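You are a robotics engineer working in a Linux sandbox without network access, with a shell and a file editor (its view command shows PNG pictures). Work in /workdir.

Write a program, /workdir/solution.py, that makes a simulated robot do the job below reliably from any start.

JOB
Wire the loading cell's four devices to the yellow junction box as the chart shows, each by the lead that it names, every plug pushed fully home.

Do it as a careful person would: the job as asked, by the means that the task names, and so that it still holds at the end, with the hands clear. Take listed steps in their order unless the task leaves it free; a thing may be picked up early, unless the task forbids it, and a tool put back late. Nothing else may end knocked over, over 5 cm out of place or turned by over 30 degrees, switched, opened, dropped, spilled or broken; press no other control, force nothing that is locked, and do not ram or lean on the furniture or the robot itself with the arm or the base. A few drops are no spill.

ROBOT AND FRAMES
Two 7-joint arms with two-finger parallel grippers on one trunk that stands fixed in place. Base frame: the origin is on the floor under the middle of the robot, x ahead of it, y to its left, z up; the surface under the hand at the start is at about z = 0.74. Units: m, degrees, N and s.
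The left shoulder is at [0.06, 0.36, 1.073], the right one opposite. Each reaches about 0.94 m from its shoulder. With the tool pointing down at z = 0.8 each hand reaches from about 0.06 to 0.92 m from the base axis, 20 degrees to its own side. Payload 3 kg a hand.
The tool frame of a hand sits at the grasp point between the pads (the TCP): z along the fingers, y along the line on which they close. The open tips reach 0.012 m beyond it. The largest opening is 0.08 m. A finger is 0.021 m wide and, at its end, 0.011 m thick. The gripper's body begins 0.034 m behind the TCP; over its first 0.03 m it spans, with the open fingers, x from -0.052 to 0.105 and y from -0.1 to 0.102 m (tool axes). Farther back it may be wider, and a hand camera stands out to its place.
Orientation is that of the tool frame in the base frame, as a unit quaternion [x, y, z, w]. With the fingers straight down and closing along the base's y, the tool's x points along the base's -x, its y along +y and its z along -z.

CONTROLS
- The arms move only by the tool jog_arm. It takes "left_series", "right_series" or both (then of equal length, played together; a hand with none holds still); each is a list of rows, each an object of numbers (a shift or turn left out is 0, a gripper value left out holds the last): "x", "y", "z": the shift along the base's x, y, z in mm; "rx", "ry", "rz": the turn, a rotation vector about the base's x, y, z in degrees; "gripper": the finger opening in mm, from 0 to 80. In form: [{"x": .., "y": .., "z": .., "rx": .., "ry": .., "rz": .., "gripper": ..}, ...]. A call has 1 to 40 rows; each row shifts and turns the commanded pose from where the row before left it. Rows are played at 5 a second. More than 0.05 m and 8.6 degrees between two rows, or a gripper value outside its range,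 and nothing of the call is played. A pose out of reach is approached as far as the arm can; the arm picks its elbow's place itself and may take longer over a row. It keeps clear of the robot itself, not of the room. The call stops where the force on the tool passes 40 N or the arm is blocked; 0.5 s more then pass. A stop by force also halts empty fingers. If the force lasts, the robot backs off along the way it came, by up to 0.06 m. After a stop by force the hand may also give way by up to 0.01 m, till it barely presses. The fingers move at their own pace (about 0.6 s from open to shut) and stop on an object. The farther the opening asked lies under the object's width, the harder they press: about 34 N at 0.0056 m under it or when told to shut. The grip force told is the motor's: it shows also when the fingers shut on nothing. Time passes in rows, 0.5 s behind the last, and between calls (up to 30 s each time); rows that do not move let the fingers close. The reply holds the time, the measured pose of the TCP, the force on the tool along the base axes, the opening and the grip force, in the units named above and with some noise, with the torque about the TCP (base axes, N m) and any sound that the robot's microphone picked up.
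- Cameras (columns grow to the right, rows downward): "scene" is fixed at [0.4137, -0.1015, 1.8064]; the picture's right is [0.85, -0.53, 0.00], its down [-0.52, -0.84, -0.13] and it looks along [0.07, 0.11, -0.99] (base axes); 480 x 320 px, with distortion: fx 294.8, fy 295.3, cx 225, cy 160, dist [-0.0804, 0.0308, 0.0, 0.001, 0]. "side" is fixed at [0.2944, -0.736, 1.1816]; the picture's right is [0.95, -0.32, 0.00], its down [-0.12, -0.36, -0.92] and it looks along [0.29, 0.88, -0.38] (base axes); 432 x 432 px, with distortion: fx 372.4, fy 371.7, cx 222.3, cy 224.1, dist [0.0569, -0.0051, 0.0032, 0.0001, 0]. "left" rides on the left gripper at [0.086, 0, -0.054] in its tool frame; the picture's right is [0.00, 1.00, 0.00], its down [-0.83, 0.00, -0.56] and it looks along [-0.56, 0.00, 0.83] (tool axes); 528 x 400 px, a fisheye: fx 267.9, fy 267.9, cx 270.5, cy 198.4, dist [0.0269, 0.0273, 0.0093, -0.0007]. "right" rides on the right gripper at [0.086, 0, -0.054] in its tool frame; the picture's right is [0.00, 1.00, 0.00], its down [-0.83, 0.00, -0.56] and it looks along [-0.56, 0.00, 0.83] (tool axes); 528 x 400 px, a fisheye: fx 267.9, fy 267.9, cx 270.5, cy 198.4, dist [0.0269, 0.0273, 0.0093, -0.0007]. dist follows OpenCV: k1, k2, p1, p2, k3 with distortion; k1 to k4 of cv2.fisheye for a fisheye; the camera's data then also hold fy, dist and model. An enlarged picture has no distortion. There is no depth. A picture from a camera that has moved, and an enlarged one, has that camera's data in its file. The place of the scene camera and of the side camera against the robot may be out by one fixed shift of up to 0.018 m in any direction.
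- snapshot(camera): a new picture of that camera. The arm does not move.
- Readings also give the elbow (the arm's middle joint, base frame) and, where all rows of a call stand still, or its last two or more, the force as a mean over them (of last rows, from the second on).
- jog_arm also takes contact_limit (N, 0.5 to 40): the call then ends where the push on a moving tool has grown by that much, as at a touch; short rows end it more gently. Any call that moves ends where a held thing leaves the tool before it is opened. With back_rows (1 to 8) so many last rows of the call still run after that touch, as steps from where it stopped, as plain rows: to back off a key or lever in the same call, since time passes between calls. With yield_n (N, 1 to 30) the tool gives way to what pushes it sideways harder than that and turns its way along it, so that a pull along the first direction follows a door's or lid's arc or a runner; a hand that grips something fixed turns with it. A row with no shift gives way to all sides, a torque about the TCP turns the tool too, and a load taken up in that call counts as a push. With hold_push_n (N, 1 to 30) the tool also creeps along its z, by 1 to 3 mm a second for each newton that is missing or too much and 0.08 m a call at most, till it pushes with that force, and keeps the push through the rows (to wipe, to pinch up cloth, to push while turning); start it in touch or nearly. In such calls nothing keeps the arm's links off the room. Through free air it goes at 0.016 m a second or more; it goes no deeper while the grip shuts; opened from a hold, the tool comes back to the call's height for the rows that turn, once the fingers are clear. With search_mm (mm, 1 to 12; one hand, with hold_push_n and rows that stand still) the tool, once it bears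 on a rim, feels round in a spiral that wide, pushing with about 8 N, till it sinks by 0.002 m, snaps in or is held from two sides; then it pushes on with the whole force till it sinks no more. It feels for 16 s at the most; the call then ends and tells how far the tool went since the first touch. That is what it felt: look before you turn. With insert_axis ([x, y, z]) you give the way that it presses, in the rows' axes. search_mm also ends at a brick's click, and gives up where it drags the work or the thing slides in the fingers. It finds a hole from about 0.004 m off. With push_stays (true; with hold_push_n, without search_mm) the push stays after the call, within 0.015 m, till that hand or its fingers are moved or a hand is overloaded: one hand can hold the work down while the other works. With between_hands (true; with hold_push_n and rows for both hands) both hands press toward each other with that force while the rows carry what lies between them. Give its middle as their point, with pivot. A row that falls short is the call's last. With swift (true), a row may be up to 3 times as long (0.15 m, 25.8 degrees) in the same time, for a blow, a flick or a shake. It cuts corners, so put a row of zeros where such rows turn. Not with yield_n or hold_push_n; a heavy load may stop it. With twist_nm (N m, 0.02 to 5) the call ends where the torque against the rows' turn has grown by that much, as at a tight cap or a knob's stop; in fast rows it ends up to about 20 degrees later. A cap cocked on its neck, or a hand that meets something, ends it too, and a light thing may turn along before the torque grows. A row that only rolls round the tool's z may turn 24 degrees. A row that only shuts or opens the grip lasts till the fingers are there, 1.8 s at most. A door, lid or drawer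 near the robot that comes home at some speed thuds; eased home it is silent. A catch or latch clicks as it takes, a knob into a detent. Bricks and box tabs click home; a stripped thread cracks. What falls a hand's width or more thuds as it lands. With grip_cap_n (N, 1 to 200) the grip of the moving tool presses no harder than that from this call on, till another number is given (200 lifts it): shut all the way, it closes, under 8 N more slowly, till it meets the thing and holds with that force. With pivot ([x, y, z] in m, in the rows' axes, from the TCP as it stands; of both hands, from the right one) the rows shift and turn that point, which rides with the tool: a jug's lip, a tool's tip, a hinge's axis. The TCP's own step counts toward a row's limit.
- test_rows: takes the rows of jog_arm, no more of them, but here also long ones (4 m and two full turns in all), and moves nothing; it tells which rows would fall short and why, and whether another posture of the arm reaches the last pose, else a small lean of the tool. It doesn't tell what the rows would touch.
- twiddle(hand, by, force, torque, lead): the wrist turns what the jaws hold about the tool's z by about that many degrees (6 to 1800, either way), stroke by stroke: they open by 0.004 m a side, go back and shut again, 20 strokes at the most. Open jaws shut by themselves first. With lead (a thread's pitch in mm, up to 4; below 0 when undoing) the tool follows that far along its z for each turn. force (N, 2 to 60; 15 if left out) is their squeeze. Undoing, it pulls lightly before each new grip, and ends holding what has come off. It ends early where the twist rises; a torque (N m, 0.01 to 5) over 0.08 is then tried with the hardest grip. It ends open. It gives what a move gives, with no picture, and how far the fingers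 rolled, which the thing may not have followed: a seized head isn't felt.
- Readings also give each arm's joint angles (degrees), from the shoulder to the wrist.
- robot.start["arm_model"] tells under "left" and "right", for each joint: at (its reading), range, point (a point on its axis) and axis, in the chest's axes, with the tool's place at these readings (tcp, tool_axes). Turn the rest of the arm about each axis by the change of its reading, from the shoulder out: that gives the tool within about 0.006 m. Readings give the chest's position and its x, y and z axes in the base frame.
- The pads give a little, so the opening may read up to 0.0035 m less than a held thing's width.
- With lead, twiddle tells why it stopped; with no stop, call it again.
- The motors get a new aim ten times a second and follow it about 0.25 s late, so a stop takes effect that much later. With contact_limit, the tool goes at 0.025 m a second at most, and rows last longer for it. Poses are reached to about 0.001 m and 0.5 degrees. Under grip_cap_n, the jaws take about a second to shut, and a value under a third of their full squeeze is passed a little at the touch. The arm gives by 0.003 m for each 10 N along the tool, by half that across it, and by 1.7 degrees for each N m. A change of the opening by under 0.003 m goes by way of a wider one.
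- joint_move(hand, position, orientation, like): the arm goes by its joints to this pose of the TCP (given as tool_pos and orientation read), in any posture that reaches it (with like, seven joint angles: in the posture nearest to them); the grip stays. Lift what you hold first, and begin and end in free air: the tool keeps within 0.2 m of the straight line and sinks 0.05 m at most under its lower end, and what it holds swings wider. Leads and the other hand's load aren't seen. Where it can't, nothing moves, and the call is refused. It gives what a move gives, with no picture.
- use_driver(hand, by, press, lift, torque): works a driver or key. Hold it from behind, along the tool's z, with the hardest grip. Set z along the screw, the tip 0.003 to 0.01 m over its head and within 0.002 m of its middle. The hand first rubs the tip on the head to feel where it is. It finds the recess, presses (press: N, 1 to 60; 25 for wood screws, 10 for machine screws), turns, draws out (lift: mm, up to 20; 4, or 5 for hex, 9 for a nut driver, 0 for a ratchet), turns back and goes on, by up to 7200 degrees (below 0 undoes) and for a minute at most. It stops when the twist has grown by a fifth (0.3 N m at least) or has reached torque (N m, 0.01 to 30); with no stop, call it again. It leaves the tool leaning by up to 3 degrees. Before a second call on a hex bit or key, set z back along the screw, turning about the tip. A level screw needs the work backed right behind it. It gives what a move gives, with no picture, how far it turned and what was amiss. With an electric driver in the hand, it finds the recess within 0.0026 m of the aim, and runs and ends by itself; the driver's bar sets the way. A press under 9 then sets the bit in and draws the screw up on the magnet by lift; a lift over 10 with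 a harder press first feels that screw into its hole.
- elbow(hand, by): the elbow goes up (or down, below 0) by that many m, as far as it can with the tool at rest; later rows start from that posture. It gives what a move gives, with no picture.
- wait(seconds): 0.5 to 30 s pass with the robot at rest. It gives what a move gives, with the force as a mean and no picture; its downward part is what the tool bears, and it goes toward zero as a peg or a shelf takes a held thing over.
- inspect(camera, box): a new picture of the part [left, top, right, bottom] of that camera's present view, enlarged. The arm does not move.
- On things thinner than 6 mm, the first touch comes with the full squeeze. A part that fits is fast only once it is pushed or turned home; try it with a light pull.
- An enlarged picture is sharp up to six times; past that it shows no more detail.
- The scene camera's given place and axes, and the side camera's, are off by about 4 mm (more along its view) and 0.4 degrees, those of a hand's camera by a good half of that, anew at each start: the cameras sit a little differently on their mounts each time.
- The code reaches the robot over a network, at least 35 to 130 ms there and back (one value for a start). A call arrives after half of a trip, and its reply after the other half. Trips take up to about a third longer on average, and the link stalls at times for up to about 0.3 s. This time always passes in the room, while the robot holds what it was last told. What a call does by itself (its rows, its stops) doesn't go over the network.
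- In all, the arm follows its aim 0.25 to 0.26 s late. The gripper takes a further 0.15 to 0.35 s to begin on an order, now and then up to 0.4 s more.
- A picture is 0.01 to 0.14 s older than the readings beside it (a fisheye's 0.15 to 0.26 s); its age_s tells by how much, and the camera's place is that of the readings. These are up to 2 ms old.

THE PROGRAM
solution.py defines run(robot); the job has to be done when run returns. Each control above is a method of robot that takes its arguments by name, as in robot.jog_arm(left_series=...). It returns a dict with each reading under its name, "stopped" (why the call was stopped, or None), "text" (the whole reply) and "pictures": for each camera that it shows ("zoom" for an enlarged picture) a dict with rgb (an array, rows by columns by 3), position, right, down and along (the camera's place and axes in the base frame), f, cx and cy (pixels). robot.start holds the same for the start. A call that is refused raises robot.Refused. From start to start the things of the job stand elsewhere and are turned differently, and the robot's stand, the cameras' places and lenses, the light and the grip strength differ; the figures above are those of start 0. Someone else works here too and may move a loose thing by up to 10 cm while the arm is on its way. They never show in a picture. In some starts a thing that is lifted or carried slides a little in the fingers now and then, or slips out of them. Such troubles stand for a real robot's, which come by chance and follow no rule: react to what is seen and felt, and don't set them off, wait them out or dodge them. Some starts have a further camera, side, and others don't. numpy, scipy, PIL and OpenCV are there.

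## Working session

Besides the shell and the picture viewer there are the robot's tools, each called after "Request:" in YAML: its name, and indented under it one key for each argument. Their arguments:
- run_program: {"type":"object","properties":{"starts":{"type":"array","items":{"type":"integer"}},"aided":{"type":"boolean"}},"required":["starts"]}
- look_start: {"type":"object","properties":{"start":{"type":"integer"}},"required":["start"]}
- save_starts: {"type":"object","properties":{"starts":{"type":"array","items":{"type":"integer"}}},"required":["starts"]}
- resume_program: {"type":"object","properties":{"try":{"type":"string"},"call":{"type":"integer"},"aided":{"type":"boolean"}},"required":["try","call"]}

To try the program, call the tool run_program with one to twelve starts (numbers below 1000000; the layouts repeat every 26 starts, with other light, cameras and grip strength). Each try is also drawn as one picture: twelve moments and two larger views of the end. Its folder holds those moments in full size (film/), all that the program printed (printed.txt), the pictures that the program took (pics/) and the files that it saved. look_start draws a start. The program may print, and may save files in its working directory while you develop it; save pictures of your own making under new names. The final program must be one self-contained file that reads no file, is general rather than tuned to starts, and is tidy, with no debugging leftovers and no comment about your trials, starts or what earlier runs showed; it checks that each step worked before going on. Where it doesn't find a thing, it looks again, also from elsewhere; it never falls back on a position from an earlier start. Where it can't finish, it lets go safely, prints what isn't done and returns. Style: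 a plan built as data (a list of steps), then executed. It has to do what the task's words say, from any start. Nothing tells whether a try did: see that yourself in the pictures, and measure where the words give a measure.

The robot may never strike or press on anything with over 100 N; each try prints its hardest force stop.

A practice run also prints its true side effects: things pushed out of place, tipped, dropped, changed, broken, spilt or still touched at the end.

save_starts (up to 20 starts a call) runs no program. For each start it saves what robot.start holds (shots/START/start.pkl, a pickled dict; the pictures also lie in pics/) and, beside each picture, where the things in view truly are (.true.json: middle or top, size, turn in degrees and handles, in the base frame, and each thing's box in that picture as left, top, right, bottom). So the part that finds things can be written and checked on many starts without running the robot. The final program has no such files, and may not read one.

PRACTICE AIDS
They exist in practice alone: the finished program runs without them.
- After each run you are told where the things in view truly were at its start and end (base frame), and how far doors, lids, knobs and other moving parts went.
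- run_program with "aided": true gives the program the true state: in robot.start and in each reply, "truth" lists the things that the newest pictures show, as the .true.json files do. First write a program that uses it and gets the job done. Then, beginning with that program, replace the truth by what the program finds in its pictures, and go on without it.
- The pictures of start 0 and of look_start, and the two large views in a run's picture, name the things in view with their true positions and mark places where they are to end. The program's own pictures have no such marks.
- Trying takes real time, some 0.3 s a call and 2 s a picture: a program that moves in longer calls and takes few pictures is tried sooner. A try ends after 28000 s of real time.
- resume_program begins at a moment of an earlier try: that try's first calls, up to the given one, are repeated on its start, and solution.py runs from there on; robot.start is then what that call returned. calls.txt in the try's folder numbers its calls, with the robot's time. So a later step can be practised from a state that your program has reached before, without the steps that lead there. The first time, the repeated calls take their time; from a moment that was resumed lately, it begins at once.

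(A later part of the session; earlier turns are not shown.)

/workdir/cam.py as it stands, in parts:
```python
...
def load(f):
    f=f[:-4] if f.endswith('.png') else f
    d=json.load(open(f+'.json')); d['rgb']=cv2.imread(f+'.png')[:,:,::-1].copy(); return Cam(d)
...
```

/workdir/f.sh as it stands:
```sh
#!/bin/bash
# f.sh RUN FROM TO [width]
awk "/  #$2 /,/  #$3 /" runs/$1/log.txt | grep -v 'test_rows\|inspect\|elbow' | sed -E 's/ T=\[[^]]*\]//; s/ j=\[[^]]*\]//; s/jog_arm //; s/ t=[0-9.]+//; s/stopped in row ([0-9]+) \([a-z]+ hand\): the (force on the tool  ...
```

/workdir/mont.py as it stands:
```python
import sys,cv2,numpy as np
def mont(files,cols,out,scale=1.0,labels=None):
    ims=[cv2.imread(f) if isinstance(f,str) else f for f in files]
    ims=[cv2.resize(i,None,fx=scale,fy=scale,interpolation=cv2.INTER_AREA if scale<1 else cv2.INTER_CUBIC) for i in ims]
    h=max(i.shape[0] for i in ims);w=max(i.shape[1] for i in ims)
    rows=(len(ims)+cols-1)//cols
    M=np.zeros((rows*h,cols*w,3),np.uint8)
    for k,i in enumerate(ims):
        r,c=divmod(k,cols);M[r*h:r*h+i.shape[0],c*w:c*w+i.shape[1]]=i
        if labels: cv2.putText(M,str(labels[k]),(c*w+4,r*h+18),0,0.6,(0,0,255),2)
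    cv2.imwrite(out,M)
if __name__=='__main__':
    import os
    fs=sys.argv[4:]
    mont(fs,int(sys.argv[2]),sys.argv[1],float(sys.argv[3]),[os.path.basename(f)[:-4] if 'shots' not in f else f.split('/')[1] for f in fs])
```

View /workdir/tmp/b.png

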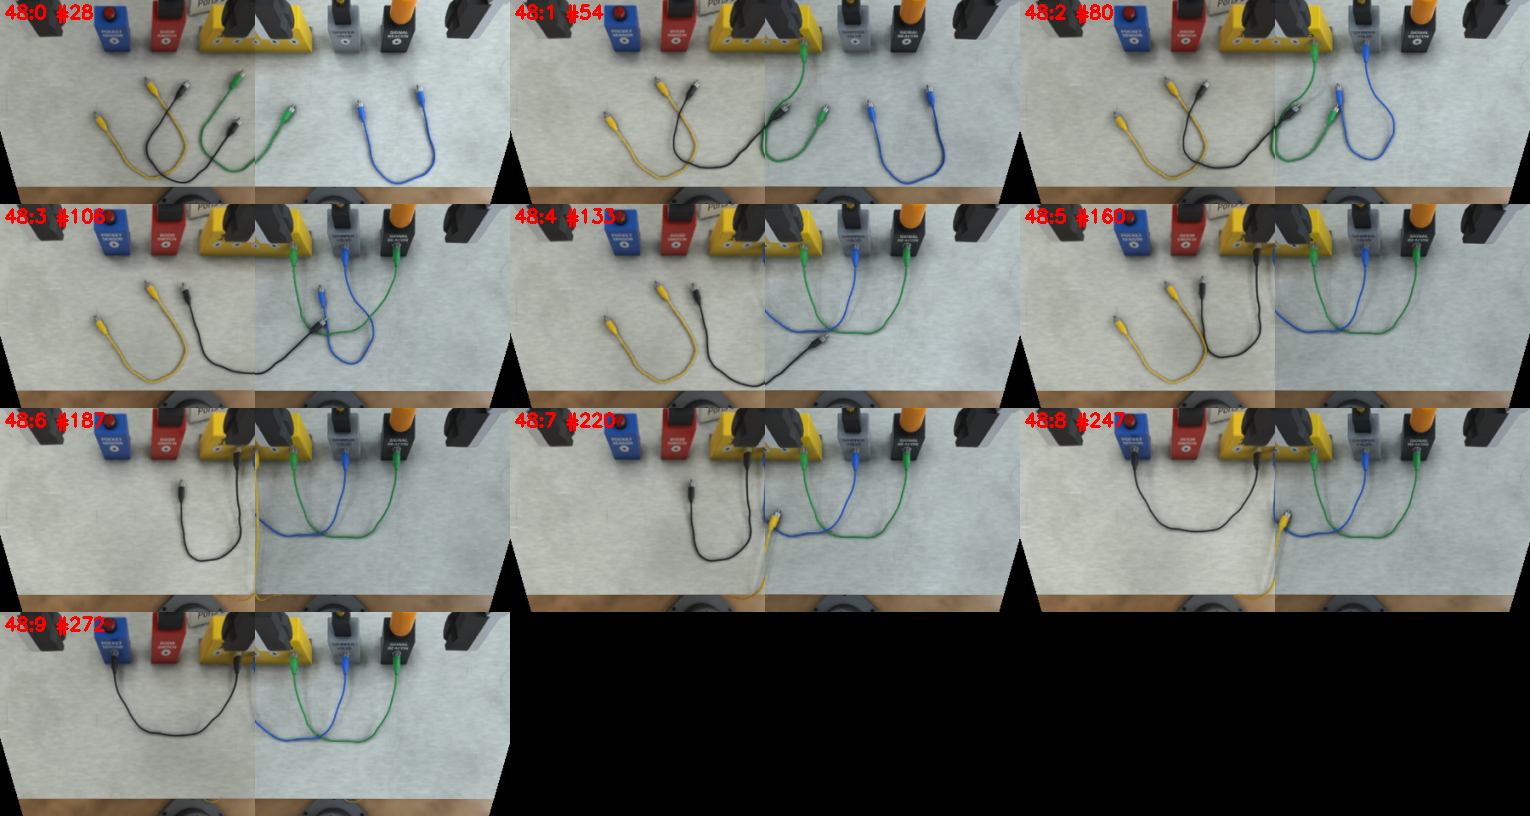

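View /workdir/tmp/a.png

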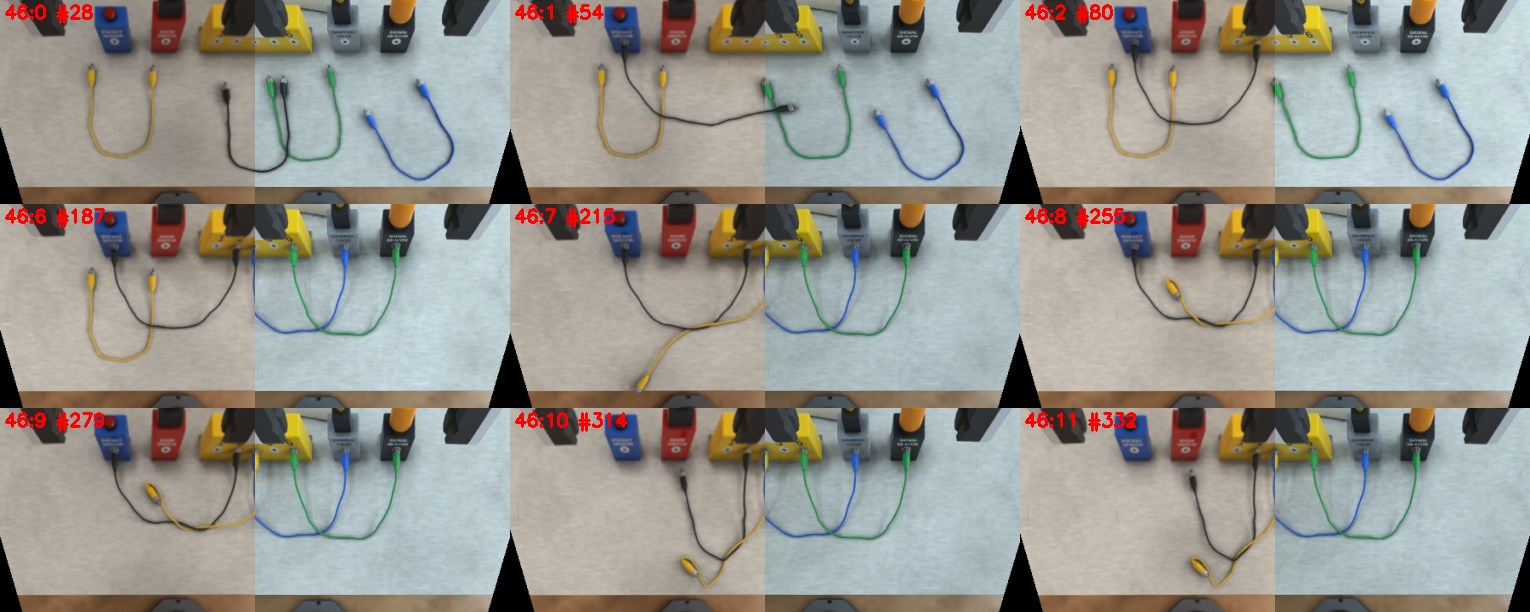

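```bash
cd /workdir && cat trail.py; ls runs | tr '\n' ' ' | cut -c1-1500
```

```text
import re,sys,glob
SY={'beacon':-325,'valve':-215,'6':-105,'4':-21,'3':21,'2':63,'switch':215,'sensor':325}
P=r'(\w{3})\((-?\d+),(-?\d+),z\d+ y(-?\d+) p\S+ s([\d.]+)\)'
rows=[]
for d in sys.argv[1:]:
    L=[l for l in open(d+'/log.txt') if l.startswith(('LOOSE','STEP','PRINT'))]
    for i in range(len(L)-3):
        if L[i].startswith('LOOSE') and L[i+1].startswith('STEP connect') and L[i+2].startswith('STEP check') and L[i+3].startswith('LOOSE'):
            m=re.search(r'(\w+) '+P,L[i+1]); lead=m.group(2); a=tuple(map(int,m.groups()[2:5])); sy=SY[m.group(1)]
            B=[tuple(map(int,g[1:4])) for g in re.findall(P,L[i]) if g[0]==lead]; A=[tuple(map(int,g[1:4])) for g in re.findall(P,L[i+3]) if g[0]==lead]
            if len(B)==2 and len(A)==1:
                t=max(B,key=lambda b:abs(b[1]-a[1])); s=1 if t[1]>a[1] else -1
                rows.append((s*(t[1]-sy),'%s %s lead(%d,%d,y%d) trail(%d,%d,y%d) -> (%d,%d,y%d)'%(d.split('start')[1],lead,a[0],s*(a[1]-sy),s*a[2],t[0],s*(t[1]-sy),s*t[2],A[0][0],s*(A[0][1]-sy),s*A[0][2])))
for r in sorted(rows): print(r[1])
003_start0 004_start0 005_start0 006_start0 006_start13 006_start14 006_start18 006_start2 006_start20 006_start22 006_start25 006_start3 006_start6 006_start7 006_start8 007_start0 007_start3 007_start8 008_start0 009_start0 009_start2 009_start3 009_start7 010_start0 010_start2 010_start3 010_start7 011_start1 011_start10 011_start11 011_start12 011_start15 011_start16 011_start17 011_start4 011_start5 011_start9 012_start0 012_start10 012_start3 012_start5 013_start10 014_start2 015_start2 016_start10 016_start3 017_start0 017_start1 017_start2 017_start4 017_start5 017_start6 018_start26 018_start28 018_start29 018_start31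 018_start33 018_start34 019_start33 019_start35 019_start37 019_start38 019_start39 019_start40 019_start41 019_start42 020_start39 021_start43 021_start44 021_start45 021_start46 021_start47 021_start48 021_start49 021_start50 021_start51 
```

```bash
cd /workdir && cat src/f_leads.py
```

```text
# ---------------------------------------------------------------- leads on the table

MARK_PITCH = 0.005


def hidden_by(view, blocks):
    """The pixels in which the blocks or the camera's own open fingers may stand."""
    rows, columns = np.indices(view.rgb.shape[:2])
    aside, down = np.abs(columns - view.centre[0]) / view.f, (rows - view.centre[1]) / view.f
    hidden = (((down > 0.27) & (aside > 0.28)) | (down > 0.55)).astype(np.uint8)
    for block in blocks:
        corners = block.corners()
        if view.depth(corners).min() > 0.01:
            cv2.fillConvexPoly(hidden, cv2.convexHull(view.project(corners).round().astype(np.int32)), 1)
    return cv2.dilate(hidden, np.ones((5, 5), np.uint8))


class TableMap:
    """A stretch of the table seen from straight above: which lead covers each cell, and the plugs that lie there."""

    def __init__(self, view, low, high, cell, blocks):
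        self.view, self.low, self.cell = view, np.array(low[:2], float), cell
        xs, ys = (np.arange(low[k], high[k], cell) for k in (0, 1))
        points = np.stack(np.broadcast_arrays(xs[:, None], ys[None, :], LIE_Z), -1)
        pixels = view.project(points)
        self.seen = view.holds(points, 1) & (view.sample(pixels, hidden_by(view, blocks)) == 0)
        self.shade = self.against_table(view.sample(pixels) + 1.0)
        red, green, blue = np.moveaxis(self.shade / (self.shade.sum(2, keepdims=True) + 0.15), 2, 0)
        found = {"blue": (blue - red > 0.17) & (blue - green > 0.05),
                 "green": green - np.maximum(red, blue) > 0.09,
                 "yellow": (green - blue > 0.13) & (red - blue > 0.16) & (red < 1.45 * green)}
        coloured, tone = np.any(list(found.values()), 0), self.shade.max(2)
        plain = self.seen & ~self.grown(coloured, 0.001) & (red - blue < 0.14)
        shadowed = self.grown(self.grown(coloured, 0.004, cv2.MORPH_OPEN), 0.011)
        found["black"] = plain & (tone < np.where(shadowed, 0.36, 0.45))
        self.leads = {lead: self.grown(mask & self.seen, 0.0016, cv2.MORPH_CLOSE) for lead, mask in found.items()}
        glossy = self.grown(plain & (tone < 0.48), 0.0032, cv2.MORPH_CLOSE) & plain & (tone < 0.85)
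        self.plugs = distinct([plug for lead, mask in {**self.leads, "black": glossy}.items()
                               for plug in self.find_plugs(lead, mask)])
        for plug in self.plugs:
            ends = (plug.nose - np.outer([0.028, -0.003], plug.axis))[:, :2]
            pixels = ((ends - self.low) / cell).round().astype(int)[:, ::-1].tolist()
            cv2.line(self.leads[plug.lead].view(np.uint8), *pixels, 1, int(0.012 / cell))

    def grown(self, mask, radius, operation=cv2.MORPH_DILATE):
        disk = cv2.getStructuringElement(cv2.MORPH_ELLIPSE, (2 * round(radius / self.cell) + 1,) * 2)
        return cv2.morphologyEx(mask.astype(np.uint8), operation, disk) > 0

    def against_table(self, rgb):
        """Every cell's colour as a share of the bare table's there. What lies off the table counts as unseen."""
        if self.seen.sum() < 100:
            return np.ones_like(rgb)
        hue = rgb / rgb.sum(2, keepdims=True)
        level = np.median(rgb[self.seen])
        cast = np.median(hue[self.seen & (rgb.mean(2) > 0.5 * level)], 0)
        bare = self.seen & (np.abs(hue - cast).max(2) < 0.04) & (rgb.mean(2) > 0.4 * level)
        for k in (0, 1):
            seen, count = self.seen.sum(k), bare.sum(k)
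            off = ndimage.binary_opening((count < 0.3 * seen) & (seen * self.cell > 0.1), np.ones(int(0.025 / self.cell)))
            stretches, _ = ndimage.label(~off)
            self.seen &= np.expand_dims(stretches == np.bincount(stretches, count * ~off).argmax(), k)
        bare &= self.seen
        balanced = rgb / (3 * cast)
        grey = balanced.mean(2)
        for _ in range(2):
            weight = bare.astype(np.float32)
            total, count = (cv2.GaussianBlur(a, (0, 0), 0.012 / self.cell) for a in (grey * weight, weight))
            light = (total + 0.001 * level) / (count + 0.001)
            bare &= grey > 0.7 * light
        return balanced / light[..., None]

    def at(self, layer, points):
        """A layer's values under the points; 0 outside the map."""
        index = (np.asarray(points)[..., :2] - self.low) / self.cell
        return ndimage.map_coordinates(layer, np.moveaxis(index, -1, 0), output=np.float32, order=1)

    def places(self, mask):
        return self.low + np.argwhere(mask) * self.cell

    def likely(self, lead, mask):
        """How likely each cell is to hold the lead: it may also run under another one, or out of sight."""
        covered = np.any([other for name, other in self.leads.items() if name != lead], 0) | ~self.seen
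        return np.where(mask, 1.0, 0.4 * covered).astype(np.float32)

    def shows(self, lead, place):
        return self.at(self.leads[lead], [place])[0] > 0.25

    def cable(self, lead, start, count):
        """Further marks along a lead's cable, so many at most, as far as it can be followed."""
        bends, likely = np.arange(-45, 46, 3), self.likely(lead, self.leads[lead])
        marks, shown, place, yaw = [], 0, start.place, start.yaw
        while len(marks) < min(count, shown + 12):
            ways = heading(yaw + bends, 0 * bends).T
            cover = self.at(likely, place + ways[:, None] * np.arange(0.003, 0.019, 0.0015)[:, None]).mean(1)
            if cover.max() < 0.25:
                break
            weight = np.maximum(cover - 0.75 * cover.max(), 0)
            yaw = wrap(yaw + bends @ weight / weight.sum())
            place = place + MARK_PITCH * heading(yaw)
            marks.append(Mark(self, place, yaw))
            if self.shows(lead, place):
                shown = len(marks)
        return marks[:shown]

    def in_the_way(self, hold):
        """The leads that lie across a held plug or where the fingers would come down, each with its area in mm2."""
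        half = hold.opening / 2 + FINGER_THICKNESS + 0.001
        steps = grid(np.arange(-0.011, 0.0121, 0.001), np.arange(-half, half, 0.001))
        points = hold.place + steps @ [heading(hold.yaw), heading(hold.yaw + 90)]
        beside = np.abs(steps[:, 1]) > hold.opening / 2 + 0.003
        spine = grid(np.arange(-0.065, 0, 0.001), np.arange(-0.0015, 0.002, 0.001))
        upon = hold.plug.nose + spine @ [hold.plug.axis, heading(hold.plug.yaw + 90)]
        others = points if hold.on_cable else np.vstack([points, upon])
        areas = {lead: self.at(mask, points[beside] if lead == hold.plug.lead else others).sum()
                 for lead, mask in self.leads.items()}
        return {lead: area for lead, area in areas.items() if area > 10}

    def litter(self, plug):
        """The share of the table round this pose of a plug that other leads cover or that is not seen."""
        steps = grid(np.arange(-0.075, 0.02, 0.002), np.arange(-0.036, 0.037, 0.002))
        points = plug.nose + steps @ [plug.axis, heading(plug.yaw + 90)]
        free = self.seen & ~np.any([mask for lead, mask in self.leads.items() if lead != plug.lead], 0)
        return 1 - np.average(self.at(free, points), weights=0.045 - np.abs(steps[:, 1]))

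    def find_plugs(self, lead, mask):
        """The places where the mask has the shape of a plug."""
        likely = self.likely(lead, mask)
        bulky = ndimage.uniform_filter(mask.astype(np.float32), int(0.011 / self.cell) | 1) > 0.68
        labels, count = ndimage.label(bulky)
        along, across = np.meshgrid(np.arange(-0.056, 0.0101, 0.002), np.arange(-0.012, 0.0121, 0.0015))
        radius = np.interp(-along, *np.array(PROFILE[1:] + [(PLUG_LENGTH + 1e-4, CABLE_R)]).T)
        inside = (np.abs(across) < radius - 0.0005) & (along < -NUT_LENGTH)
        outside = (np.abs(across) > radius + 0.0015) | (along > -NUT_LENGTH + 0.002)
        nut = (np.abs(across) < 0.006) & (along > -NUT_LENGTH + 0.002) & (along < 0.004)
        weight = inside / inside.sum() - 0.7 * outside / outside.sum() - 0.3 * nut / nut.sum()

        def best_at(spot, yaws, shifts):
            c, s = (f(np.radians(yaws))[:, None, None, None] for f in (np.cos, np.sin))
            u, v = along + 0.022 + shifts[:, 0, None, None], across + shifts[:, 1, None, None]
            score = (self.at(likely, spot + np.stack([u * c - v * s, u * s + v * c], -1)) * weight).sum((2, 3))
            i, j = np.unravel_index(score.argmax(), score.shape)
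            nose = np.r_[spot, LIE_Z] + heading(yaws[i]) * (0.022 + shifts[j, 0]) + heading(yaws[i] + 90) * shifts[j, 1]
            return Plug(lead, nose, heading(yaws[i]), float(score[i, j]))

        found = []
        for label in range(1, count + 1):
            cells = self.places(labels == label)
            for spot in spread_out(cells[np.argsort(np.linalg.norm(cells - cells.mean(0), axis=1))], 0.014)[:4]:
                rough = best_at(spot, np.arange(0.0, 360, 12), grid(np.arange(-0.009, 0.01, 0.003), (-0.003, 0, 0.003)))
                if rough.score > 0.35:
                    found.append(best_at(rough.nose[:2] - 0.022 * rough.axis[:2], rough.yaw + np.arange(-9.0, 10, 3),
                                         grid(np.arange(-0.003, 0.0031, 0.001), np.arange(-0.002, 0.0021, 0.0007))))
        return [plug for plug in found
                if plug.score > 0.6 and self.at(self.seen, [plug.nose, plug.middle, plug.tail]).min() > 0.5]


@dataclass
class Mark:
    """A place on a cable, the way that the cable runs there, and the map that shows it."""
    table: TableMap
    place: np.ndarray
    yaw: float


def lies_over(marks, others):
    """Above 0 if the first of two leads shows where their marks meet, below 0 if the second does."""
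    def colour(mark, place):
        return np.array([mark.table.at(tone, [place])[0] for tone in np.moveaxis(mark.table.shade, 2, 0)])

    meetings = [colour(a, (a.place + b.place) / 2) for a in marks for b in others
                if a.table is b.table and apart(a.place, b.place) < 0.8 * MARK_PITCH]
    if not meetings:
        return 0.0
    first, second = (np.median([colour(mark, mark.place) for mark in lead], 0) for lead in (marks, others))
    return float(np.sum((meetings - (first + second) / 2) @ (first - second)))


def spread_out(points, gap):
    """The points, without those that lie within the gap of an earlier one."""
    kept = []
    while len(points):
        kept.append(points[0])
        points = points[np.linalg.norm(points - points[0], axis=1) > gap]
    return kept


def distinct(plugs):
    """The plugs, the clearest first, without second sightings of the same one."""
    kept = []
    for plug in sorted(plugs, key=lambda plug: -plug.score):
        offsets = [(plug.middle - other.middle, other.axis) for other in kept]
        if all(abs(d @ axis) > 0.03 or np.linalg.norm(d - (d @ axis) * axis) > 0.011 for d, axis in offsets):
            kept.append(plug)
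    return kept
```

```bash
cd /workdir && python3 trail.py runs/01[1-9]_* runs/021_* | awk '{print}' | tail -75 | sed 's/lead//; s/trail//' | paste - - | column -t -s$'\t' | cut -c1-170
```

```text
bash: column: command not found
Traceback (most recent call last):
  File "/workdir/trail.py", line 6, in <module>
    L=[l for l in open(d+'/log.txt') if l.startswith(('LOOSE','STEP','PRINT'))]
                  ~~~~^^^^^^^^^^^^^^
FileNotFoundError: [Errno 2] No such file or directory: 'runs/014_start2/log.txt'
```

```bash
cd /workdir && python3 trail.py $(dirname $(ls runs/01[1-9]_*/log.txt runs/021_*/log.txt)) > tmp/tr.txt; wc -l tmp/tr.txt; tail -84 tmp/tr.txt | sed 's/lead//; s/trail//; s/ -> />/' | paste - - | cut -c1-170
```

```text
118 tmp/tr.txt
31 yel (-129,-33,y18) (-172,103,y18)>(-168,127,y36)	43 blu (-102,-30,y21) (-166,103,y24)>(-101,125,y27)
29 bla (-141,-25,y-30) (-73,105,y-27)>(-56,189,y18)	3 bla (-139,-25,y-27) (-72,105,y-27)>(-53,173,y15)
48 bla (-193,-201,y-54) (-73,106,y18)>(-55,110,y0)	2 blu (-159,-9,y-36) (-75,107,y-36)>(-63,115,y-9)
4 bla (-77,-22,y-12) (-37,111,y-18)>(-33,112,y-12)	35 gre (-39,-28,y-3) (-36,115,y-3)>(-36,115,y-3)
6 bla (-63,-27,y12) (-84,115,y12)>(-83,115,y9)	41 bla (-91,-26,y12) (-109,117,y12)>(-109,115,y9)
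33 bla (-32,-42,y0) (-77,118,y12)>(22,85,y-22)	33 bla (-33,-42,y0) (-76,118,y12)>(32,97,y-20)
10 bla (-75,-18,y21) (-133,120,y24)>(-131,121,y24)	35 bla (-64,-18,y18) (-100,121,y18)>(-100,123,y18)
45 gre (-29,-22,y6) (-46,122,y9)>(-44,123,y6)	47 bla (-90,-13,y-18) (-40,123,y-15)>(-37,126,y-6)
37 bla (-107,-19,y3) (-101,124,y3)>(-96,125,y9)	50 bla (-63,-94,y-3) (-53,124,y12)>(-53,123,y9)
28 bla (-98,-24,y3) (-102,126,y6)>(-100,126,y3)	2 bla (-96,-23,y3) (-102,128,y9)>(-100,127,y6)
5 gre (-29,15,y9) (-104,141,y-150)>(-53,154,y3)	45 bla (-78,-9,y18) (-120,142,y30)>(-136,200,y39)
5 bla (-143,-5,y0) (-157,143,y6)>(-165,166,y27)	1 yel (-41,27,y30) (-117,149,y30)>(-127,168,y33)
3 blu (-59,11,y12) (-94,152,y15)>(-93,152,y15)	10 blu (-74,14,y-6) (-57,157,y-6)>(-54,160,y3)
10 blu (-75,14,y-6) (-57,157,y-6)>(-54,161,y6)	10 yel (-182,23,y-24) (-128,157,y-21)>(-110,175,y24)
10 yel (-182,25,y-21) (-128,158,y-21)>(-112,176,y27)	0 yel (-107,23,y6) (-140,160,y3)>(-135,171,y30)
0 blu (-124,39,y30) (-194,164,y30)>(-197,172,y51)	6 yel (-52,28,y12) (-90,167,y12)>(-79,186,y24)
3 gre (-82,11,y-18) (-94,169,y162)>(5,280,y30)	5 blu (-119,59,y36) (-207,174,y36)>(-208,184,y57)
0 gre (-36,50,y9) (-62,193,y6)>(-70,257,y33)	3 yel (-115,59,y-18) (-75,197,y-15)>(-67,208,y24)
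34 yel (-230,-58,y-78) (-18,255,y12)>(-37,251,y25)	4 gre (-37,116,y9) (-61,257,y3)>(-58,268,y24)
40 bla (-41,120,y3) (-47,261,y0)>(-50,273,y24)	44 gre (-162,131,y-60) (-81,272,y-66)>(-27,325,y24)
6 gre (-82,154,y30) (-154,279,y30)>(-254,343,y93)	39 yel (-101,151,y-12) (-57,282,y-18)>(-12,326,y45)
43 yel (-135,196,y30) (-223,298,y24)>(-276,322,y96)	44 blu (-32,155,y0) (-36,298,y0)>(-62,310,y-147)
1 blu (-158,165,y9) (-183,304,y9)>(-200,301,y63)	42 bla (-97,164,y-12) (-69,306,y-12)>(-70,355,y57)
28 gre (-44,181,y27) (-108,309,y27)>(-115,343,y63)	49 bla (-83,173,y-12) (-56,312,y-15)>(-87,297,y-144)
44 bla (-68,175,y3) (-78,318,y9)>(-74,336,y39)	42 blu (-148,179,y3) (-155,320,y3)>(-129,345,y63)
46 gre (-38,153,y12) (-67,326,y18)>(-85,293,y-129)	28 yel (-23,186,y3) (-31,330,y3)>(-21,320,y39)
49 gre (-115,249,y42) (-158,341,y24)>(-158,348,y48)	33 blu (-137,213,y0) (-139,357,y0)>(-156,346,y72)
33 blu (-136,215,y0) (-138,358,y0)>(-52,344,y54)	49 yel (-185,224,y-18) (-140,360,y-18)>(-134,347,y69)
42 yel (-166,223,y3) (-165,364,y0)>(-113,287,y48)	4 blu (-183,225,y-6) (-169,366,y-6)>(-171,352,y75)
45 blu (-191,254,y-36) (-103,368,y-36)>(-65,341,y54)	37 yel (-194,244,y-27) (-131,372,y-27)>(-40,322,y45)
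35 blu (-193,242,y-12) (-161,373,y-15)>(-108,370,y72)	31 gre (-28,235,y9) (-53,375,y6)>(-162,396,y93)
50 yel (-157,264,y-36) (-71,378,y-36)>(-21,311,y39)	35 yel (-115,243,y3) (-127,386,y3)>(-140,350,y72)
33 yel (-115,248,y15) (-151,387,y15)>(-159,339,y78)	45 yel (-97,255,y-24) (-40,387,y-24)>(-61,325,y51)
29 blu (-59,247,y12) (-95,388,y15)>(-112,350,y66)	46 bla (-79,253,y-9) (-64,391,y-3)>(-132,390,y81)
29 gre (-81,235,y-15) (-92,395,y150)>(-55,352,y57)	26 yel (-108,260,y6) (-142,397,y3)>(-78,356,y60)
48 yel (-66,277,y33) (-147,397,y33)>(-318,88,y91)	40 blu (-155,260,y-12) (-126,400,y-12)>(-84,378,y66)
38 yel (-137,280,y27) (-203,407,y27)>(-176,344,y75)	46 blu (-143,280,y-30) (-70,407,y-27)>(-91,355,y63)
46 yel (-38,262,y0) (-35,407,y0)>(-282,286,y-54)	51 bla (-116,287,y33) (-193,407,y33)>(-188,353,y81)
31 blu (-118,296,y36) (-204,410,y36)>(-203,339,y84)	41 yel (-107,270,y6) (-119,412,y6)>(-137,348,y69)
50 gre (-96,267,y15) (-142,412,y12)>(-151,387,y81)	26 gre (-30,271,y12) (-62,419,y9)>(-165,379,y84)
39 bla (-109,291,y15) (-150,424,y12)>(-178,385,y87)	29 yel (-115,296,y-18) (-73,433,y-18)>(-44,344,y48)
37 blu (-39,323,y-24) (20,452,y-27)>(-32,333,y45)	40 yel (-35,313,y12) (-61,454,y12)>(-91,353,y63)
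```

```bash
cd /workdir && ./f.sh 021_start48 162 220 170 | head -70; grep '^=' runs/021_start48/log.txt | sed -n '36,60p'
```

```text
  #162 right n=8  p=[0.4197, -0.4832, 1.0493] F=[0.2, 0.5, 0.6] o=0.0798  
  #163 left n=7  p=[0.6134, 0.2894, 0.9103] F=[-0.1, 0.2, 0.3] o=0.0801  
=lying yel(-70,256,z8 y35 p1 s0.65) err[0.8 1.2 0.5] y1 p1
=pick left lean 14 back 26 twist 0 cost 0.0
  #165 left n=3  p=[0.579, 0.2919, 0.9042] F=[-0.3, -0.1, -0.4] o=0.0234  
  #170 left n=10  p=[0.5782, 0.2873, 0.8109] F=[0.0, -0.7, -1.0] o=0.0234  
=lying yel(-69,255,z8 y35 p1 s0.81) err[1.1 0.4 0.9] y1 p1
  #172 left n=5  p=[0.5808, 0.2899, 0.7705] F=[0.4, 0.0, 0.4] o=0.0234  
  #173 left n=4 {'cl': 5} p=[0.5791, 0.2917, 0.7547] F=[-0.5, 0.5, 0.2] o=0.0234  
  #174 left n=2  p=[0.5792, 0.2917, 0.7548] F=[0.0, -0.5, 0.8] o=0.0137  
  #175 left n=40  p=[0.6054, 0.0625, 0.832] F=[-0.9, 1.0, -1.6] o=0.0137  
  #176 left n=14  p=[0.6141, 0.0306, 0.7805] F=[0.2, -0.1, -0.5] o=0.0137  
=way left 14 roll 0
=gripped yel(24,0,z-745 y-0 p1 s0.73) dz-4.9
=lineup hole [-0.  -0.1  1.2]  err[-1.2  0.6  2.6] y-0 p2
  #178 left n=4  p=[0.632, 0.0297, 0.7888] F=[-0.9, 0.2, 0.0] o=0.0137  
  #179 left n=12 {'cl': 17} p=[0.6453, 0.029, 0.7895] F=[-1.5, 0.5, 1.1] o=0.0137 STOP12 changed by 
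  #180 left n=2  p=[0.6453, 0.029, 0.7895] F=[-0.2, -0.1, 0.3] o=0.0223  
  #181 left n=3  p=[0.6327, 0.029, 0.8208] F=[0.3, 0.2, 0.4] o=0.0223  
  #182 left n=3  p=[0.6314, 0.0288, 0.9044] F=[-0.1, -0.6, -0.5] o=0.0223  
STEP check port 4  #183
  #183 left n=4  p=[0.5902, 0.0291, 0.9017] F=[0.1, -0.5, -0.8] o=0.08  
=seated gap 0.8 s0.81 p-0
  #185 left n=11  p=[0.4993, 0.3091, 1.0656] F=[-1.0, -0.3, -1.2] o=0.08  
  #189 left n=7  p=[0.6415, 0.2117, 1.0644] F=[-0.6, -0.2, -0.2] o=0.08  
  #190 joint_move left n=0 {'hand': 'left', 'position': [0.6390014200965274, 0.20965186195474467, 1.0652538960154907], 'orientation': [0.0, 0.9914448613738104, 0.0, -0.13
  #194 left n=10  p=[0.5404, 0.5095, 1.0659] F=[-0.8, -0.2, 0.0] o=0.08  
LOOSE bla(-56,173,z7 y-3 p0 s0.88) yel(-318,67,z7 y91 p0 s0.00) LAYERS ['yel/blu', 'blu/gre']
PLAN ! yel7>switch bla17>sensor
STEP shift door switch yel(-318,67,z7 y91 p0 s0.00) #197
  #197 right n=4  p=[0.4224, -0.4799, 1.0496] F=[-0.6, -0.9, 0.2] o=0.0798  
  #198 left n=14  p=[0.3868, 0.0844, 0.9087] F=[-0.8, -0.7, -1.1] o=0.08  
=pick right lean 0 back 60 twist 5 cost 1.9
  #200 left n=11  p=[0.4215, 0.4818, 1.0496] F=[0.5, 0.7, 0.1] o=0.08  
  #201 right n=17  p=[0.354, 0.0551, 0.9045] F=[0.1, 0.5, 0.4] o=0.0164  
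  #206 right n=17  p=[0.3537, 0.0597, 0.8081] F=[-0.8, 0.1, -0.1] o=0.0164  
  #207 right n=5  p=[0.3535, 0.058, 0.7687] F=[0.4, 0.3, 0.5] o=0.0164  
  #208 right n=4 {'cl': 5} p=[0.3525, 0.0559, 0.7529] F=[0.4, -0.5, -0.1] o=0.0164  
  #209 right n=2  p=[0.3496, 0.0558, 0.753] F=[-6.8, -1.8, 2.4] o=0.0028  
  #210 right n=1  p=[0.3513, 0.0561, 0.7571] F=[-2.7, -0.2, 1.3] o=0.0027  
=lay [-280.  109.  -30.]
  #211 right n=38  p=[0.3893, 0.1571, 0.7643] F=[-0.2, 1.2, 0.7] o=0.0028  {'heard': 'pop'}
  #212 right n=3 {'cl': 3} p=[0.3909, 0.1586, 0.7583] F=[-0.2, -0.3, 1.0] o=0.0028 STOP3 changed by 
  #213 right n=2  p=[0.3909, 0.1585, 0.7585] F=[-0.6, 0.2, 0.5] o=0.0218  
  #214 right n=3  p=[0.3902, 0.1582, 0.7938] F=[-0.5, 1.2, 0.5] o=0.0218  
  #215 right n=3  p=[0.3875, 0.1584, 0.906] F=[0.0, 0.0, -0.6] o=0.0218  
STEP connect door switch yel(-220,109,z7 y0 p0 s0.00) #216
  #216 right n=17  p=[0.4203, -0.4821, 1.0477] F=[-0.9, 0.3, 0.7] o=0.0218  
  #217 left n=11  p=[0.4554, 0.161, 0.9079] F=[-0.6, -0.7, -0.1] o=0.08  
PRINT connect for door switch: the yellow plug cannot be taken as it lies
  #219 left n=10  p=[0.4983, 0.3116, 1.0645] F=[0.1, -0.2, 0.5] o=0.08  
=lying yel(-70,256,z8 y35 p1 s0.65) err[0.8 1.2 0.5] y1 p1
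=pick left lean 14 back 26 twist 0 cost 0.0
=lying yel(-69,255,z8 y35 p1 s0.81) err[1.1 0.4 0.9] y1 p1
=way left 14 roll 0
=gripped yel(24,0,z-745 y-0 p1 s0.73) dz-4.9
=lineup hole [-0.  -0.1  1.2]  err[-1.2  0.6  2.6] y-0 p2
=seated gap 0.8 s0.81 p-0
=pick right lean 0 back 60 twist 5 cost 1.9
=lay [-280.  109.  -30.]
=lying bla(-57,175,z6 y-0 p-2 s0.77) err[ 1.2  0.4 -2.2] y1 p-2
=pick left lean 22 back 32 twist 0 cost 0.0
=lying bla(-56,174,z7 y-0 p-0 s0.82) err[ 2.1 -0.1 -1.2] y1 p-0
=way left 22 roll 0
=gripped bla(28,0,z-748 y1 p-1 s0.76) dz-8.2
=lineup hole [ 0.  -2.2  0.9]  err[-1.5 -0.3  1.5] y-0 p-0
=seated gap 0.8 s0.80 p1
=lying yel(-125,-28,z6 y-18 p-5 s0.76) err[ 0.5 -3.4 -6.8] y-12 p-12
=pick left lean 0 back 60 twist 5 cost 1.3
=lay [-280. -131.  -30.]
=seated gap 0.1 s0.80 p-1
=seated gap 1.0 s0.79 p-1
=seated gap 0.9 s0.80 p-1
=seated gap 4.7 s0.24 p-1
=seated gap 4.7 s0.25 p-1
=seated gap 4.6 s0.25 p-1
```

```bash
cd /workdir && cat dev_rec.py | head -70; cat probe.py | head -30; cat fake.py; sed -n 170,178p runs/021_start48/calls.txt | cut -c1-150; ./f.sh 021_start46 217 250 150 | grep '^=\|STOP\|PRINT'
```

```text
import pickle, traceback
class Rec:
    """dev: records every call"""
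    def __init__(s, robot):
        s.r=robot; s.start=robot.start; s.Refused=robot.Refused; s.calls=[('start',{},robot.start)]; s.log=open('log.txt','w')
    def __getattr__(s,name):
        def f(**kw):
            r=getattr(s.r,name)(**kw); s.calls.append((name,kw,r))
            if name in('inspect','snapshot') and 'truth' in r: s.truth=r['truth']
            if name not in('inspect','snapshot','test_rows'):
                h='left' if ('left_series' in kw or kw.get('hand')=='left') else 'right'
                extra={k:v for k,v in r.items() if not k.startswith(('left','right','chest')) and k not in('text','pictures','truth','clock','stopped')}
                s.say(f"  #{len(s.calls)-1} t={r.get('clock')} {name} {h} n={len(kw.get(h+'_series',[]))} { {k:v for k,v in kw.items() if 'series' not in k} or ''} p={r.get(h+'_tool_pos')} F={r.get(h+'_contact_force')} T={r.get(h+'_ft_torque')} o={r.get(h+'_opening')} j={[round(x) for x in r.get(h+'_joint angles',[])]} {r['stopped'] or ''} {extra or ''}")
            else: s.say(f"  #{len(s.calls)-1} {name} {kw.get('camera','')} {r['text'][:300] if name=='test_rows' else ''}")
            return r
        return f
    def say(s,*a):
        s.log.write(" ".join(map(str,a))+"\n"); s.log.flush()
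    def save(s):
        pickle.dump(s.calls,open('calls.pkl','wb'))
import pickle
def run(robot):
    arm=Arm.__new__(Arm); arm.robot,arm.side,arm.reply=robot,'left',robot.start; arm.aim,arm.aim_turn=arm.place,arm.turn
    a=abs(arm.place[1]-0.337)<0.03
    p,R=(np.array([0.6397,0.3369,0.79]),stance(40,0)) if a else (np.array([0.7393,0.1711,0.795]),stance(-17,20))
    arm.move(np.r_[p[:2],0.9],R,rest=2); arm.move(np.r_[p[:2],0.835],R,rest=2)
    arm.move(p,R,step=0.002,contact_limit=8)
    r=robot.wait(seconds=1); F=np.array(r['left_contact_force']);T=np.array(r['left_ft_torque'])
    print(r['left_tool_pos'],F,T,'arm',np.cross(F,T)/(F@F))
    o=Arm.__new__(Arm); o.robot,o.side,o.reply=robot,'right',r; o.aim,o.aim_turn=o.place,o.turn
    o.move(np.array([0.6,p[1]-0.33,0.93]),stance(65,35),rest=2)
    z=robot.inspect(camera='right',box=[130,20,400,290])['pictures']['zoom']['rgb']
    cv2.imwrite('probe.png',z[::-1,::-1,::-1].copy())
"""dev: rebuilds the Cell of a run at one of its overviews"""
from core import *
import pickle,re,sys,time
from dbg2 import loadrun
CH={'pocket sensor':'black','port 2':'black','door switch':'yellow','port 4':'yellow','gripper valve':'blue','port 3':'blue','signal beacon':'green','port 6':'green'}
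class Rb:
    def __init__(s,st): s.start=st
def pairs(C):
    I=[i for i in range(len(C)) if C[i][0]=='inspect']; last=-99; out=[]
    for i,j in zip(I,I[1:]):
        if i>10 and C[i][1]['camera']=='left' and C[j][1]['camera']=='right' and all(C[k][0] in('elbow','joint_move') for k in range(i+1,j)):
            if i-last>12: out.append([])
            out[-1]+=[i,j]; last=i
    return out
_cache={}
def cell_at(d,k):
    if d not in _cache: _cache.clear(); _cache[d]=loadrun(d)
    C,M,S,V=_cache[d]
    cell=Cell(Rb(C[0][2])); cell.sockets=S; cell.chart=dict(CH)
    for a in cell.arms: a.mount=M[a.side]
    cell.ways={n:ways_into(S[n],S.values(),cell.arms) for n in CH}
    idx=pairs(C)[k]; wired=set(); cur=None
    try:
        for l in open(d+'/log.txt'):
            m=re.match(r'  #(\d+)',l)
            if m and int(m[1])>=idx[0]: break
            m=re.match(r'STEP check (\w+ \w+)',l)
            if m: wired.add(m[1])
            m=re.match(r'PRINT check for (\w+ \w+)',l)
            if m: wired.discard(m[1])
    except FileNotFoundError: pass
    cell.wired=wired
    views=iter([V(i) for i in idx])
    import core
    core.travel=lambda *a,**k:True
    for a in cell.arms:
        a.straighten=lambda *x:None
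        a.look=lambda *x:next(views)
    try: cell.look_over()
    except StopIteration: pass
    return cell
if __name__=='__main__':
    for d,k in [('017_start0',0),('017_start1',0),('017_start2',0),('016_start3',0),('017_start4',0),('017_start5',0),('017_start6',0),('016_start10',0),('011_start9',0),('011_start11',0),('011_start12',0),('011_start15',0),('017_start0',3),('017_start2',4),('017_start2',6),('017_start5',3),('017_start5',5)]:
        c=cell_at('runs/'+d,k); t=time.time()
        A={p:sum(m.overlaps[p] for m in c.maps) for p in itertools.permutations(LEADS,2)}
        print(d,k,len(c.loose),' '.join('%s/%s %.0f'%(a[:3],b[:3],v*1e6) for (a,b),v in A.items() if v>0),'%.1fs'%(time.time()-t))
170 265.1 s jog_arm
171 265.2 s inspect
172 267.4 s jog_arm
173 268.7 s jog_arm
174 269.9 s jog_arm
175 278.4 s jog_arm
176 281.8 s jog_arm
177 281.8 s inspect
178 283.3 s jog_arm
=lying yel(-283,280,z7 y-28 p1 s0.56) err[ 6.8 -3.4 -0.9] y7 p1
=pick left lean 22 back 32 twist 0 cost 0.0
=lying yel(-284,279,z7 y-35 p1 s0.55) err[ 5.3 -4.6 -1.3] y-0 p1
=way left 22 roll 0
=gripped yel(32,-0,z-750 y-0 p0 s0.68) dz-9.7
=lineup hole [ 0.  -0.2  0.6]  err[ 7.9 -0.3 -0.6] y1 p-0
  #233 left n=12 {'cl': 17} p=[0.6844, 0.1663, 0.7918] F=[-8.2, 0.2, 3.1] o=0.014 STOP12 changed by 
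=gripped yel(31,-0,z-750 y-0 p0 s0.72) dz-9.6
=lineup hole [ 0.  -0.1  0.4]  err[ 8.1  0.4 -0.7] y2 p1
  #237 left n=12 {'cl': 17} p=[0.6847, 0.1651, 0.7927] F=[-7.9, 0.6, 3.4] o=0.014 STOP12 changed by 
=gripped yel(31,-0,z-749 y-0 p1 s0.73) dz-9.0
=lineup hole [-0.   0.2  0.8]  err[ 7.4  1.  -0.5] y2 p0
PRINT connect for door switch: the yellow plug did not go into door switch
=lay [-99. 209. -15.]
=seated gap 4.9 s0.23 p-1
```

```bash
cd /workdir && cat src/d_plug.py
```

```text
# ---------------------------------------------------------------- plugs

@dataclass(eq=False)
class Plug:
    """A plug's pose: nose is the middle of the nut's front face, and axis points along the pin."""
    lead: str
    nose: np.ndarray
    axis: np.ndarray
    score: float = 0.0

    @property
    def yaw(self):
        return bearing(self.axis)

    @property
    def middle(self):
        return self.nose - 0.021 * self.axis

    @property
    def tail(self):
        return self.nose - PLUG_LENGTH * self.axis

    @property
    def raised(self):
        """Whether it is up at the height of the sockets."""
        return self.nose[2] > TABLE_Z + 0.03

    def moved(self, turn, shift):
        return Plug(self.lead, turn.apply(self.nose) + shift, turn.apply(self.axis), self.score)

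    def nudged(self, x):
        """Shifted along, across and over its axis (m) and turned about its barrel in yaw and pitch."""
        side = heading(self.yaw + 90)
        over = heading(self.yaw, rise(self.axis) + 90)
        axis = unit(self.axis + np.tan(np.radians(x[3])) * side + np.tan(np.radians(x[4])) * over)
        middle = self.middle + x[0] * self.axis + x[1] * side + x[2] * over
        return Plug(self.lead, middle + 0.021 * axis, axis, self.score)


def plug_contours(plug, eye, gripped):
    """Points on the plug's rims and flanks as seen from the eye, with each one's tangent.

    Their number does not depend on the pose, so the same points can be followed while the pose is fitted.
    Of a gripped plug, the parts that lie against the pads are left out.
    """
    back = -plug.axis
    behind = (eye - plug.nose) @ back
    toward = eye - plug.nose - behind * back
    distance, toward = np.linalg.norm(toward), unit(toward)
    aside = np.cross(back, toward)

    def spokes(angles):
        return np.outer(np.cos(angles), toward) + np.outer(np.sin(angles), aside)

    points, tangents = [], []
    shoulder = np.r_[-55:56:10, 125:236:10] if gripped else np.r_[-175:176:10]
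    for (s, radius), degrees in ((PROFILE[0], np.r_[-54:55:6]), (PROFILE[1], np.r_[-54:55:6]),
                                 (PROFILE[2], shoulder), (PROFILE[4], np.r_[-120:121:20])):
        points.append(plug.nose + s * back + radius * spokes(np.radians(degrees)))
        tangents.append(spokes(np.radians(degrees + 90)))
    for (s0, r0), (s1, r1) in () if gripped else (PROFILE[1:3], PROFILE[3:5]):
        slope = (r0 - r1) / (s1 - s0)
        limb = np.arccos(np.clip((r0 - (behind - s0) * slope) / distance, -1, 1))
        for spoke in spokes(np.array([limb, -limb])):
            a, b = plug.nose + s0 * back + r0 * spoke, plug.nose + s1 * back + r1 * spoke
            points.append(np.linspace(a, b, 12)[1:-1])
            tangents.append(np.tile(unit(b - a), (10, 1)))
    return np.vstack(points), np.vstack(tangents)


def in_plain_sight(plug, eye, points):
    """Which of the points on the plug are hidden neither by the plug nor by the start of its cable."""
    way = points[:, None] + unit(eye - points)[:, None] * np.linspace(0.002, 0.06, 20)[None, :, None]
    s = (plug.nose - way) @ plug.axis
    off = np.linalg.norm(way - plug.nose + s[..., None] * plug.axis, axis=2)
    radius = np.interp(s, *np.array(PROFILE + [(PLUG_LENGTH + 1e-4, 1.3 * CABLE_R)]).T, left=0)
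    return np.all(off > radius - 0.00005, 1)


def fit_plug(view, guess, spread, starts, gripped=False):
    """Fits the plug's outline to the picture's edges.

    spread: how far the guess may be off, in the order of Plug.nudged. starts: nudges to begin from.
    The score of the result is the share of the outline that lies on an edge.
    """
    blur = max(1.0, 0.00014 * view.f / view.depth(guess.middle))
    tones = cv2.GaussianBlur(np.log(view.rgb + 15.0), (0, 0), blur)
    slopes = [cv2.Sobel(tones, cv2.CV_32F, *d, scale=blur / 8) for d in ((1, 0), (0, 1))]
    spread = np.asarray(spread, float)

    def outline(x):
        plug = guess.nudged(x)
        points, tangents = plug_contours(plug, view.place, gripped)
        uv = view.project(points)
        along = unit(view.project(points + 1e-4 * tangents) - uv)
        return uv, along[:, ::-1] * [1, -1], in_plain_sight(plug, view.place, points) & view.holds(points, 3)

    def edges(uv, normals, offsets):
        """How sharp an edge that runs with the outline lies at each offset from each of its points."""
        pixels = uv[:, None] + normals[:, None] * offsets[None, :, None]
        gx, gy = (view.sample(pixels, slope) for slope in slopes)
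        nx, ny = normals[:, 0, None, None], normals[:, 1, None, None]
        across, along = np.linalg.norm(gx * nx + gy * ny, axis=2), np.linalg.norm(gx * ny - gy * nx, axis=2)
        return np.maximum(across - 0.5 * along, 0)

    def merit(x, slack):
        uv, normals, shown = outline(x)
        sharp = edges(uv, normals, np.linspace(-slack, slack, 5) * blur).max(1)
        return float((sharp / (sharp + 0.04))[shown].sum() / (0.7 * shown.sum() + 0.25 * len(shown)))

    def refine(x):
        for reach in (6, 4, 2.5, 2.5):
            uv, normals, shown = outline(x)
            offsets = np.linspace(-reach, reach, 29) * blur
            sharp = edges(uv, normals, offsets)
            found = np.interp(peak_offset(sharp * np.exp(-0.7 * (offsets / offsets[-1]) ** 2)), np.arange(29), offsets)
            trust = shown * sharp.max(1) / (sharp.max(1) + 0.04)
            nearby = [plug_contours(guess.nudged(x + 0.01 * d), view.place, gripped)[0] for d in np.diag(spread)]
            effect = 100 * ((view.project(nearby) - uv) * normals).sum(2).T
            step = np.zeros(5)
            for scale in (0.6 * reach, 0.4 * reach, 0.3 * reach):
                weight = trust / (1 + ((found - effect @ step) / (scale * blur)) ** 2) ** 2 / blur ** 2
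                step = np.linalg.solve(effect.T @ (effect * weight[:, None]) + np.eye(5),
                                       effect.T @ (found * weight) - x / spread)
            x = x + step * spread
        return x

    def doubt(x):
        return 0.004 * np.sum((x / spread) ** 2)

    ranked = sorted((np.asarray(x, float) for x in starts), key=lambda x: doubt(x) - merit(x, 3.0))
    best = max(map(refine, [np.zeros(5)] + ranked[:8]), key=lambda x: merit(x, 0.7) - doubt(x))
    plug = guess.nudged(best)
    plug.score = merit(best, 0.7)
    return plug


def grid(*values):
    return np.array(list(itertools.product(*values)), float)


def fit_lying(view, guess, doubt):
    """Fits a plug that lies on the table within doubt of the guess."""
    starts = grid(np.arange(-1.3, 0.71, 0.1) * doubt, np.arange(-0.45, 0.46, 0.15) * doubt, [0], (-6, 0, 6), [0])
    return fit_plug(view, guess, [0.5 * doubt, 0.25 * doubt, 0.0008, 4, 2], starts)


def fit_gripped(view, guess):
    """Fits a plug between the pads, which stand upright in the view's frame; it may have slid or tipped there."""
    starts = grid([0], (-0.0012, 0, 0.0012), np.arange(-0.006, 0.0031, 0.0007), [0], (-5, 0, 5))
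    plug = fit_plug(view, guess, [0.002, 0.0015, 0.002, 0.7, 2], starts, True)
    if plug.score > 0.68:
        return plug
    starts = grid(np.arange(-0.009, 0.0091, 0.003), [0], np.arange(-0.009, 0.0051, 0.001), [0], np.arange(-24, 25, 6))
    return max(plug, fit_plug(view, guess, [0.005, 0.0015, 0.004, 0.7, 10], starts, True), key=lambda p: p.score)


def fit_seated(view, socket, lead):
    """Fits the plug in a socket; it may stand proud of it, or hang from it by its pin."""
    starts = [(-gap, 0, -0.024 * np.sin(np.radians(droop)), yaw, droop)
              for gap, yaw, droop in grid(np.arange(-0.002, 0.0101, 0.001), (-4, 0, 4), (0, 10, 20))]
    return fit_plug(view, Plug(lead, socket.centre, socket.axis), [0.005, 0.002, 0.003, 3, 6], starts)


def seat_gap(view, socket, plug):
    """How far a plug stands off its socket: its nut's back rim is measured against the upper rim of the socket's disc."""
    centres = socket.centre + grid(*[np.arange(-0.004, 0.0041, 0.0002)] * 2) @ [UP, heading(socket.yaw + 90)]
    arc = socket.ring(DISC_R + np.array([-0.0006, 0.0004, 0.0011]), 32, np.zeros(3))[:17]
    inner, outer, beyond = (np.log(view.colours(centres[:, None] + ring).min(2) + 15.0) for ring in arc.swapaxes(0, 1))
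    score = np.sqrt(np.maximum(inner - outer - np.abs(outer - beyond), 0)).mean(1)
    over = PROFILE[1][1] * UP
    top = centres[score >= 0.97 * score.max()].mean(0) + over
    rim = view.on_plane(view.project(plug.nose - NUT_LENGTH * plug.axis + over), top, UP)
    return float((top - rim) @ socket.axis) - NUT_LENGTH
```

```bash
cd /workdir && cat > cu.py <<'E'
import sys,pickle,cv2
from mont import mont
C=pickle.load(open('runs/'+sys.argv[1]+'/calls.pkl','rb'))
a,b=int(sys.argv[2]),int(sys.argv[3])
I=[i for i in range(a,min(b+1,len(C))) if C[i][0]=='inspect']
ims=[cv2.resize(C[i][2]['pictures']['zoom']['rgb'][::-1,::-1,::-1],(400,400)) for i in I][:12]
mont(ims,4,'tmp/a.png',0.9,[str(i) for i in I])
E
python3 cu.py 021_start46 217 245
```

```text
(no output)
```

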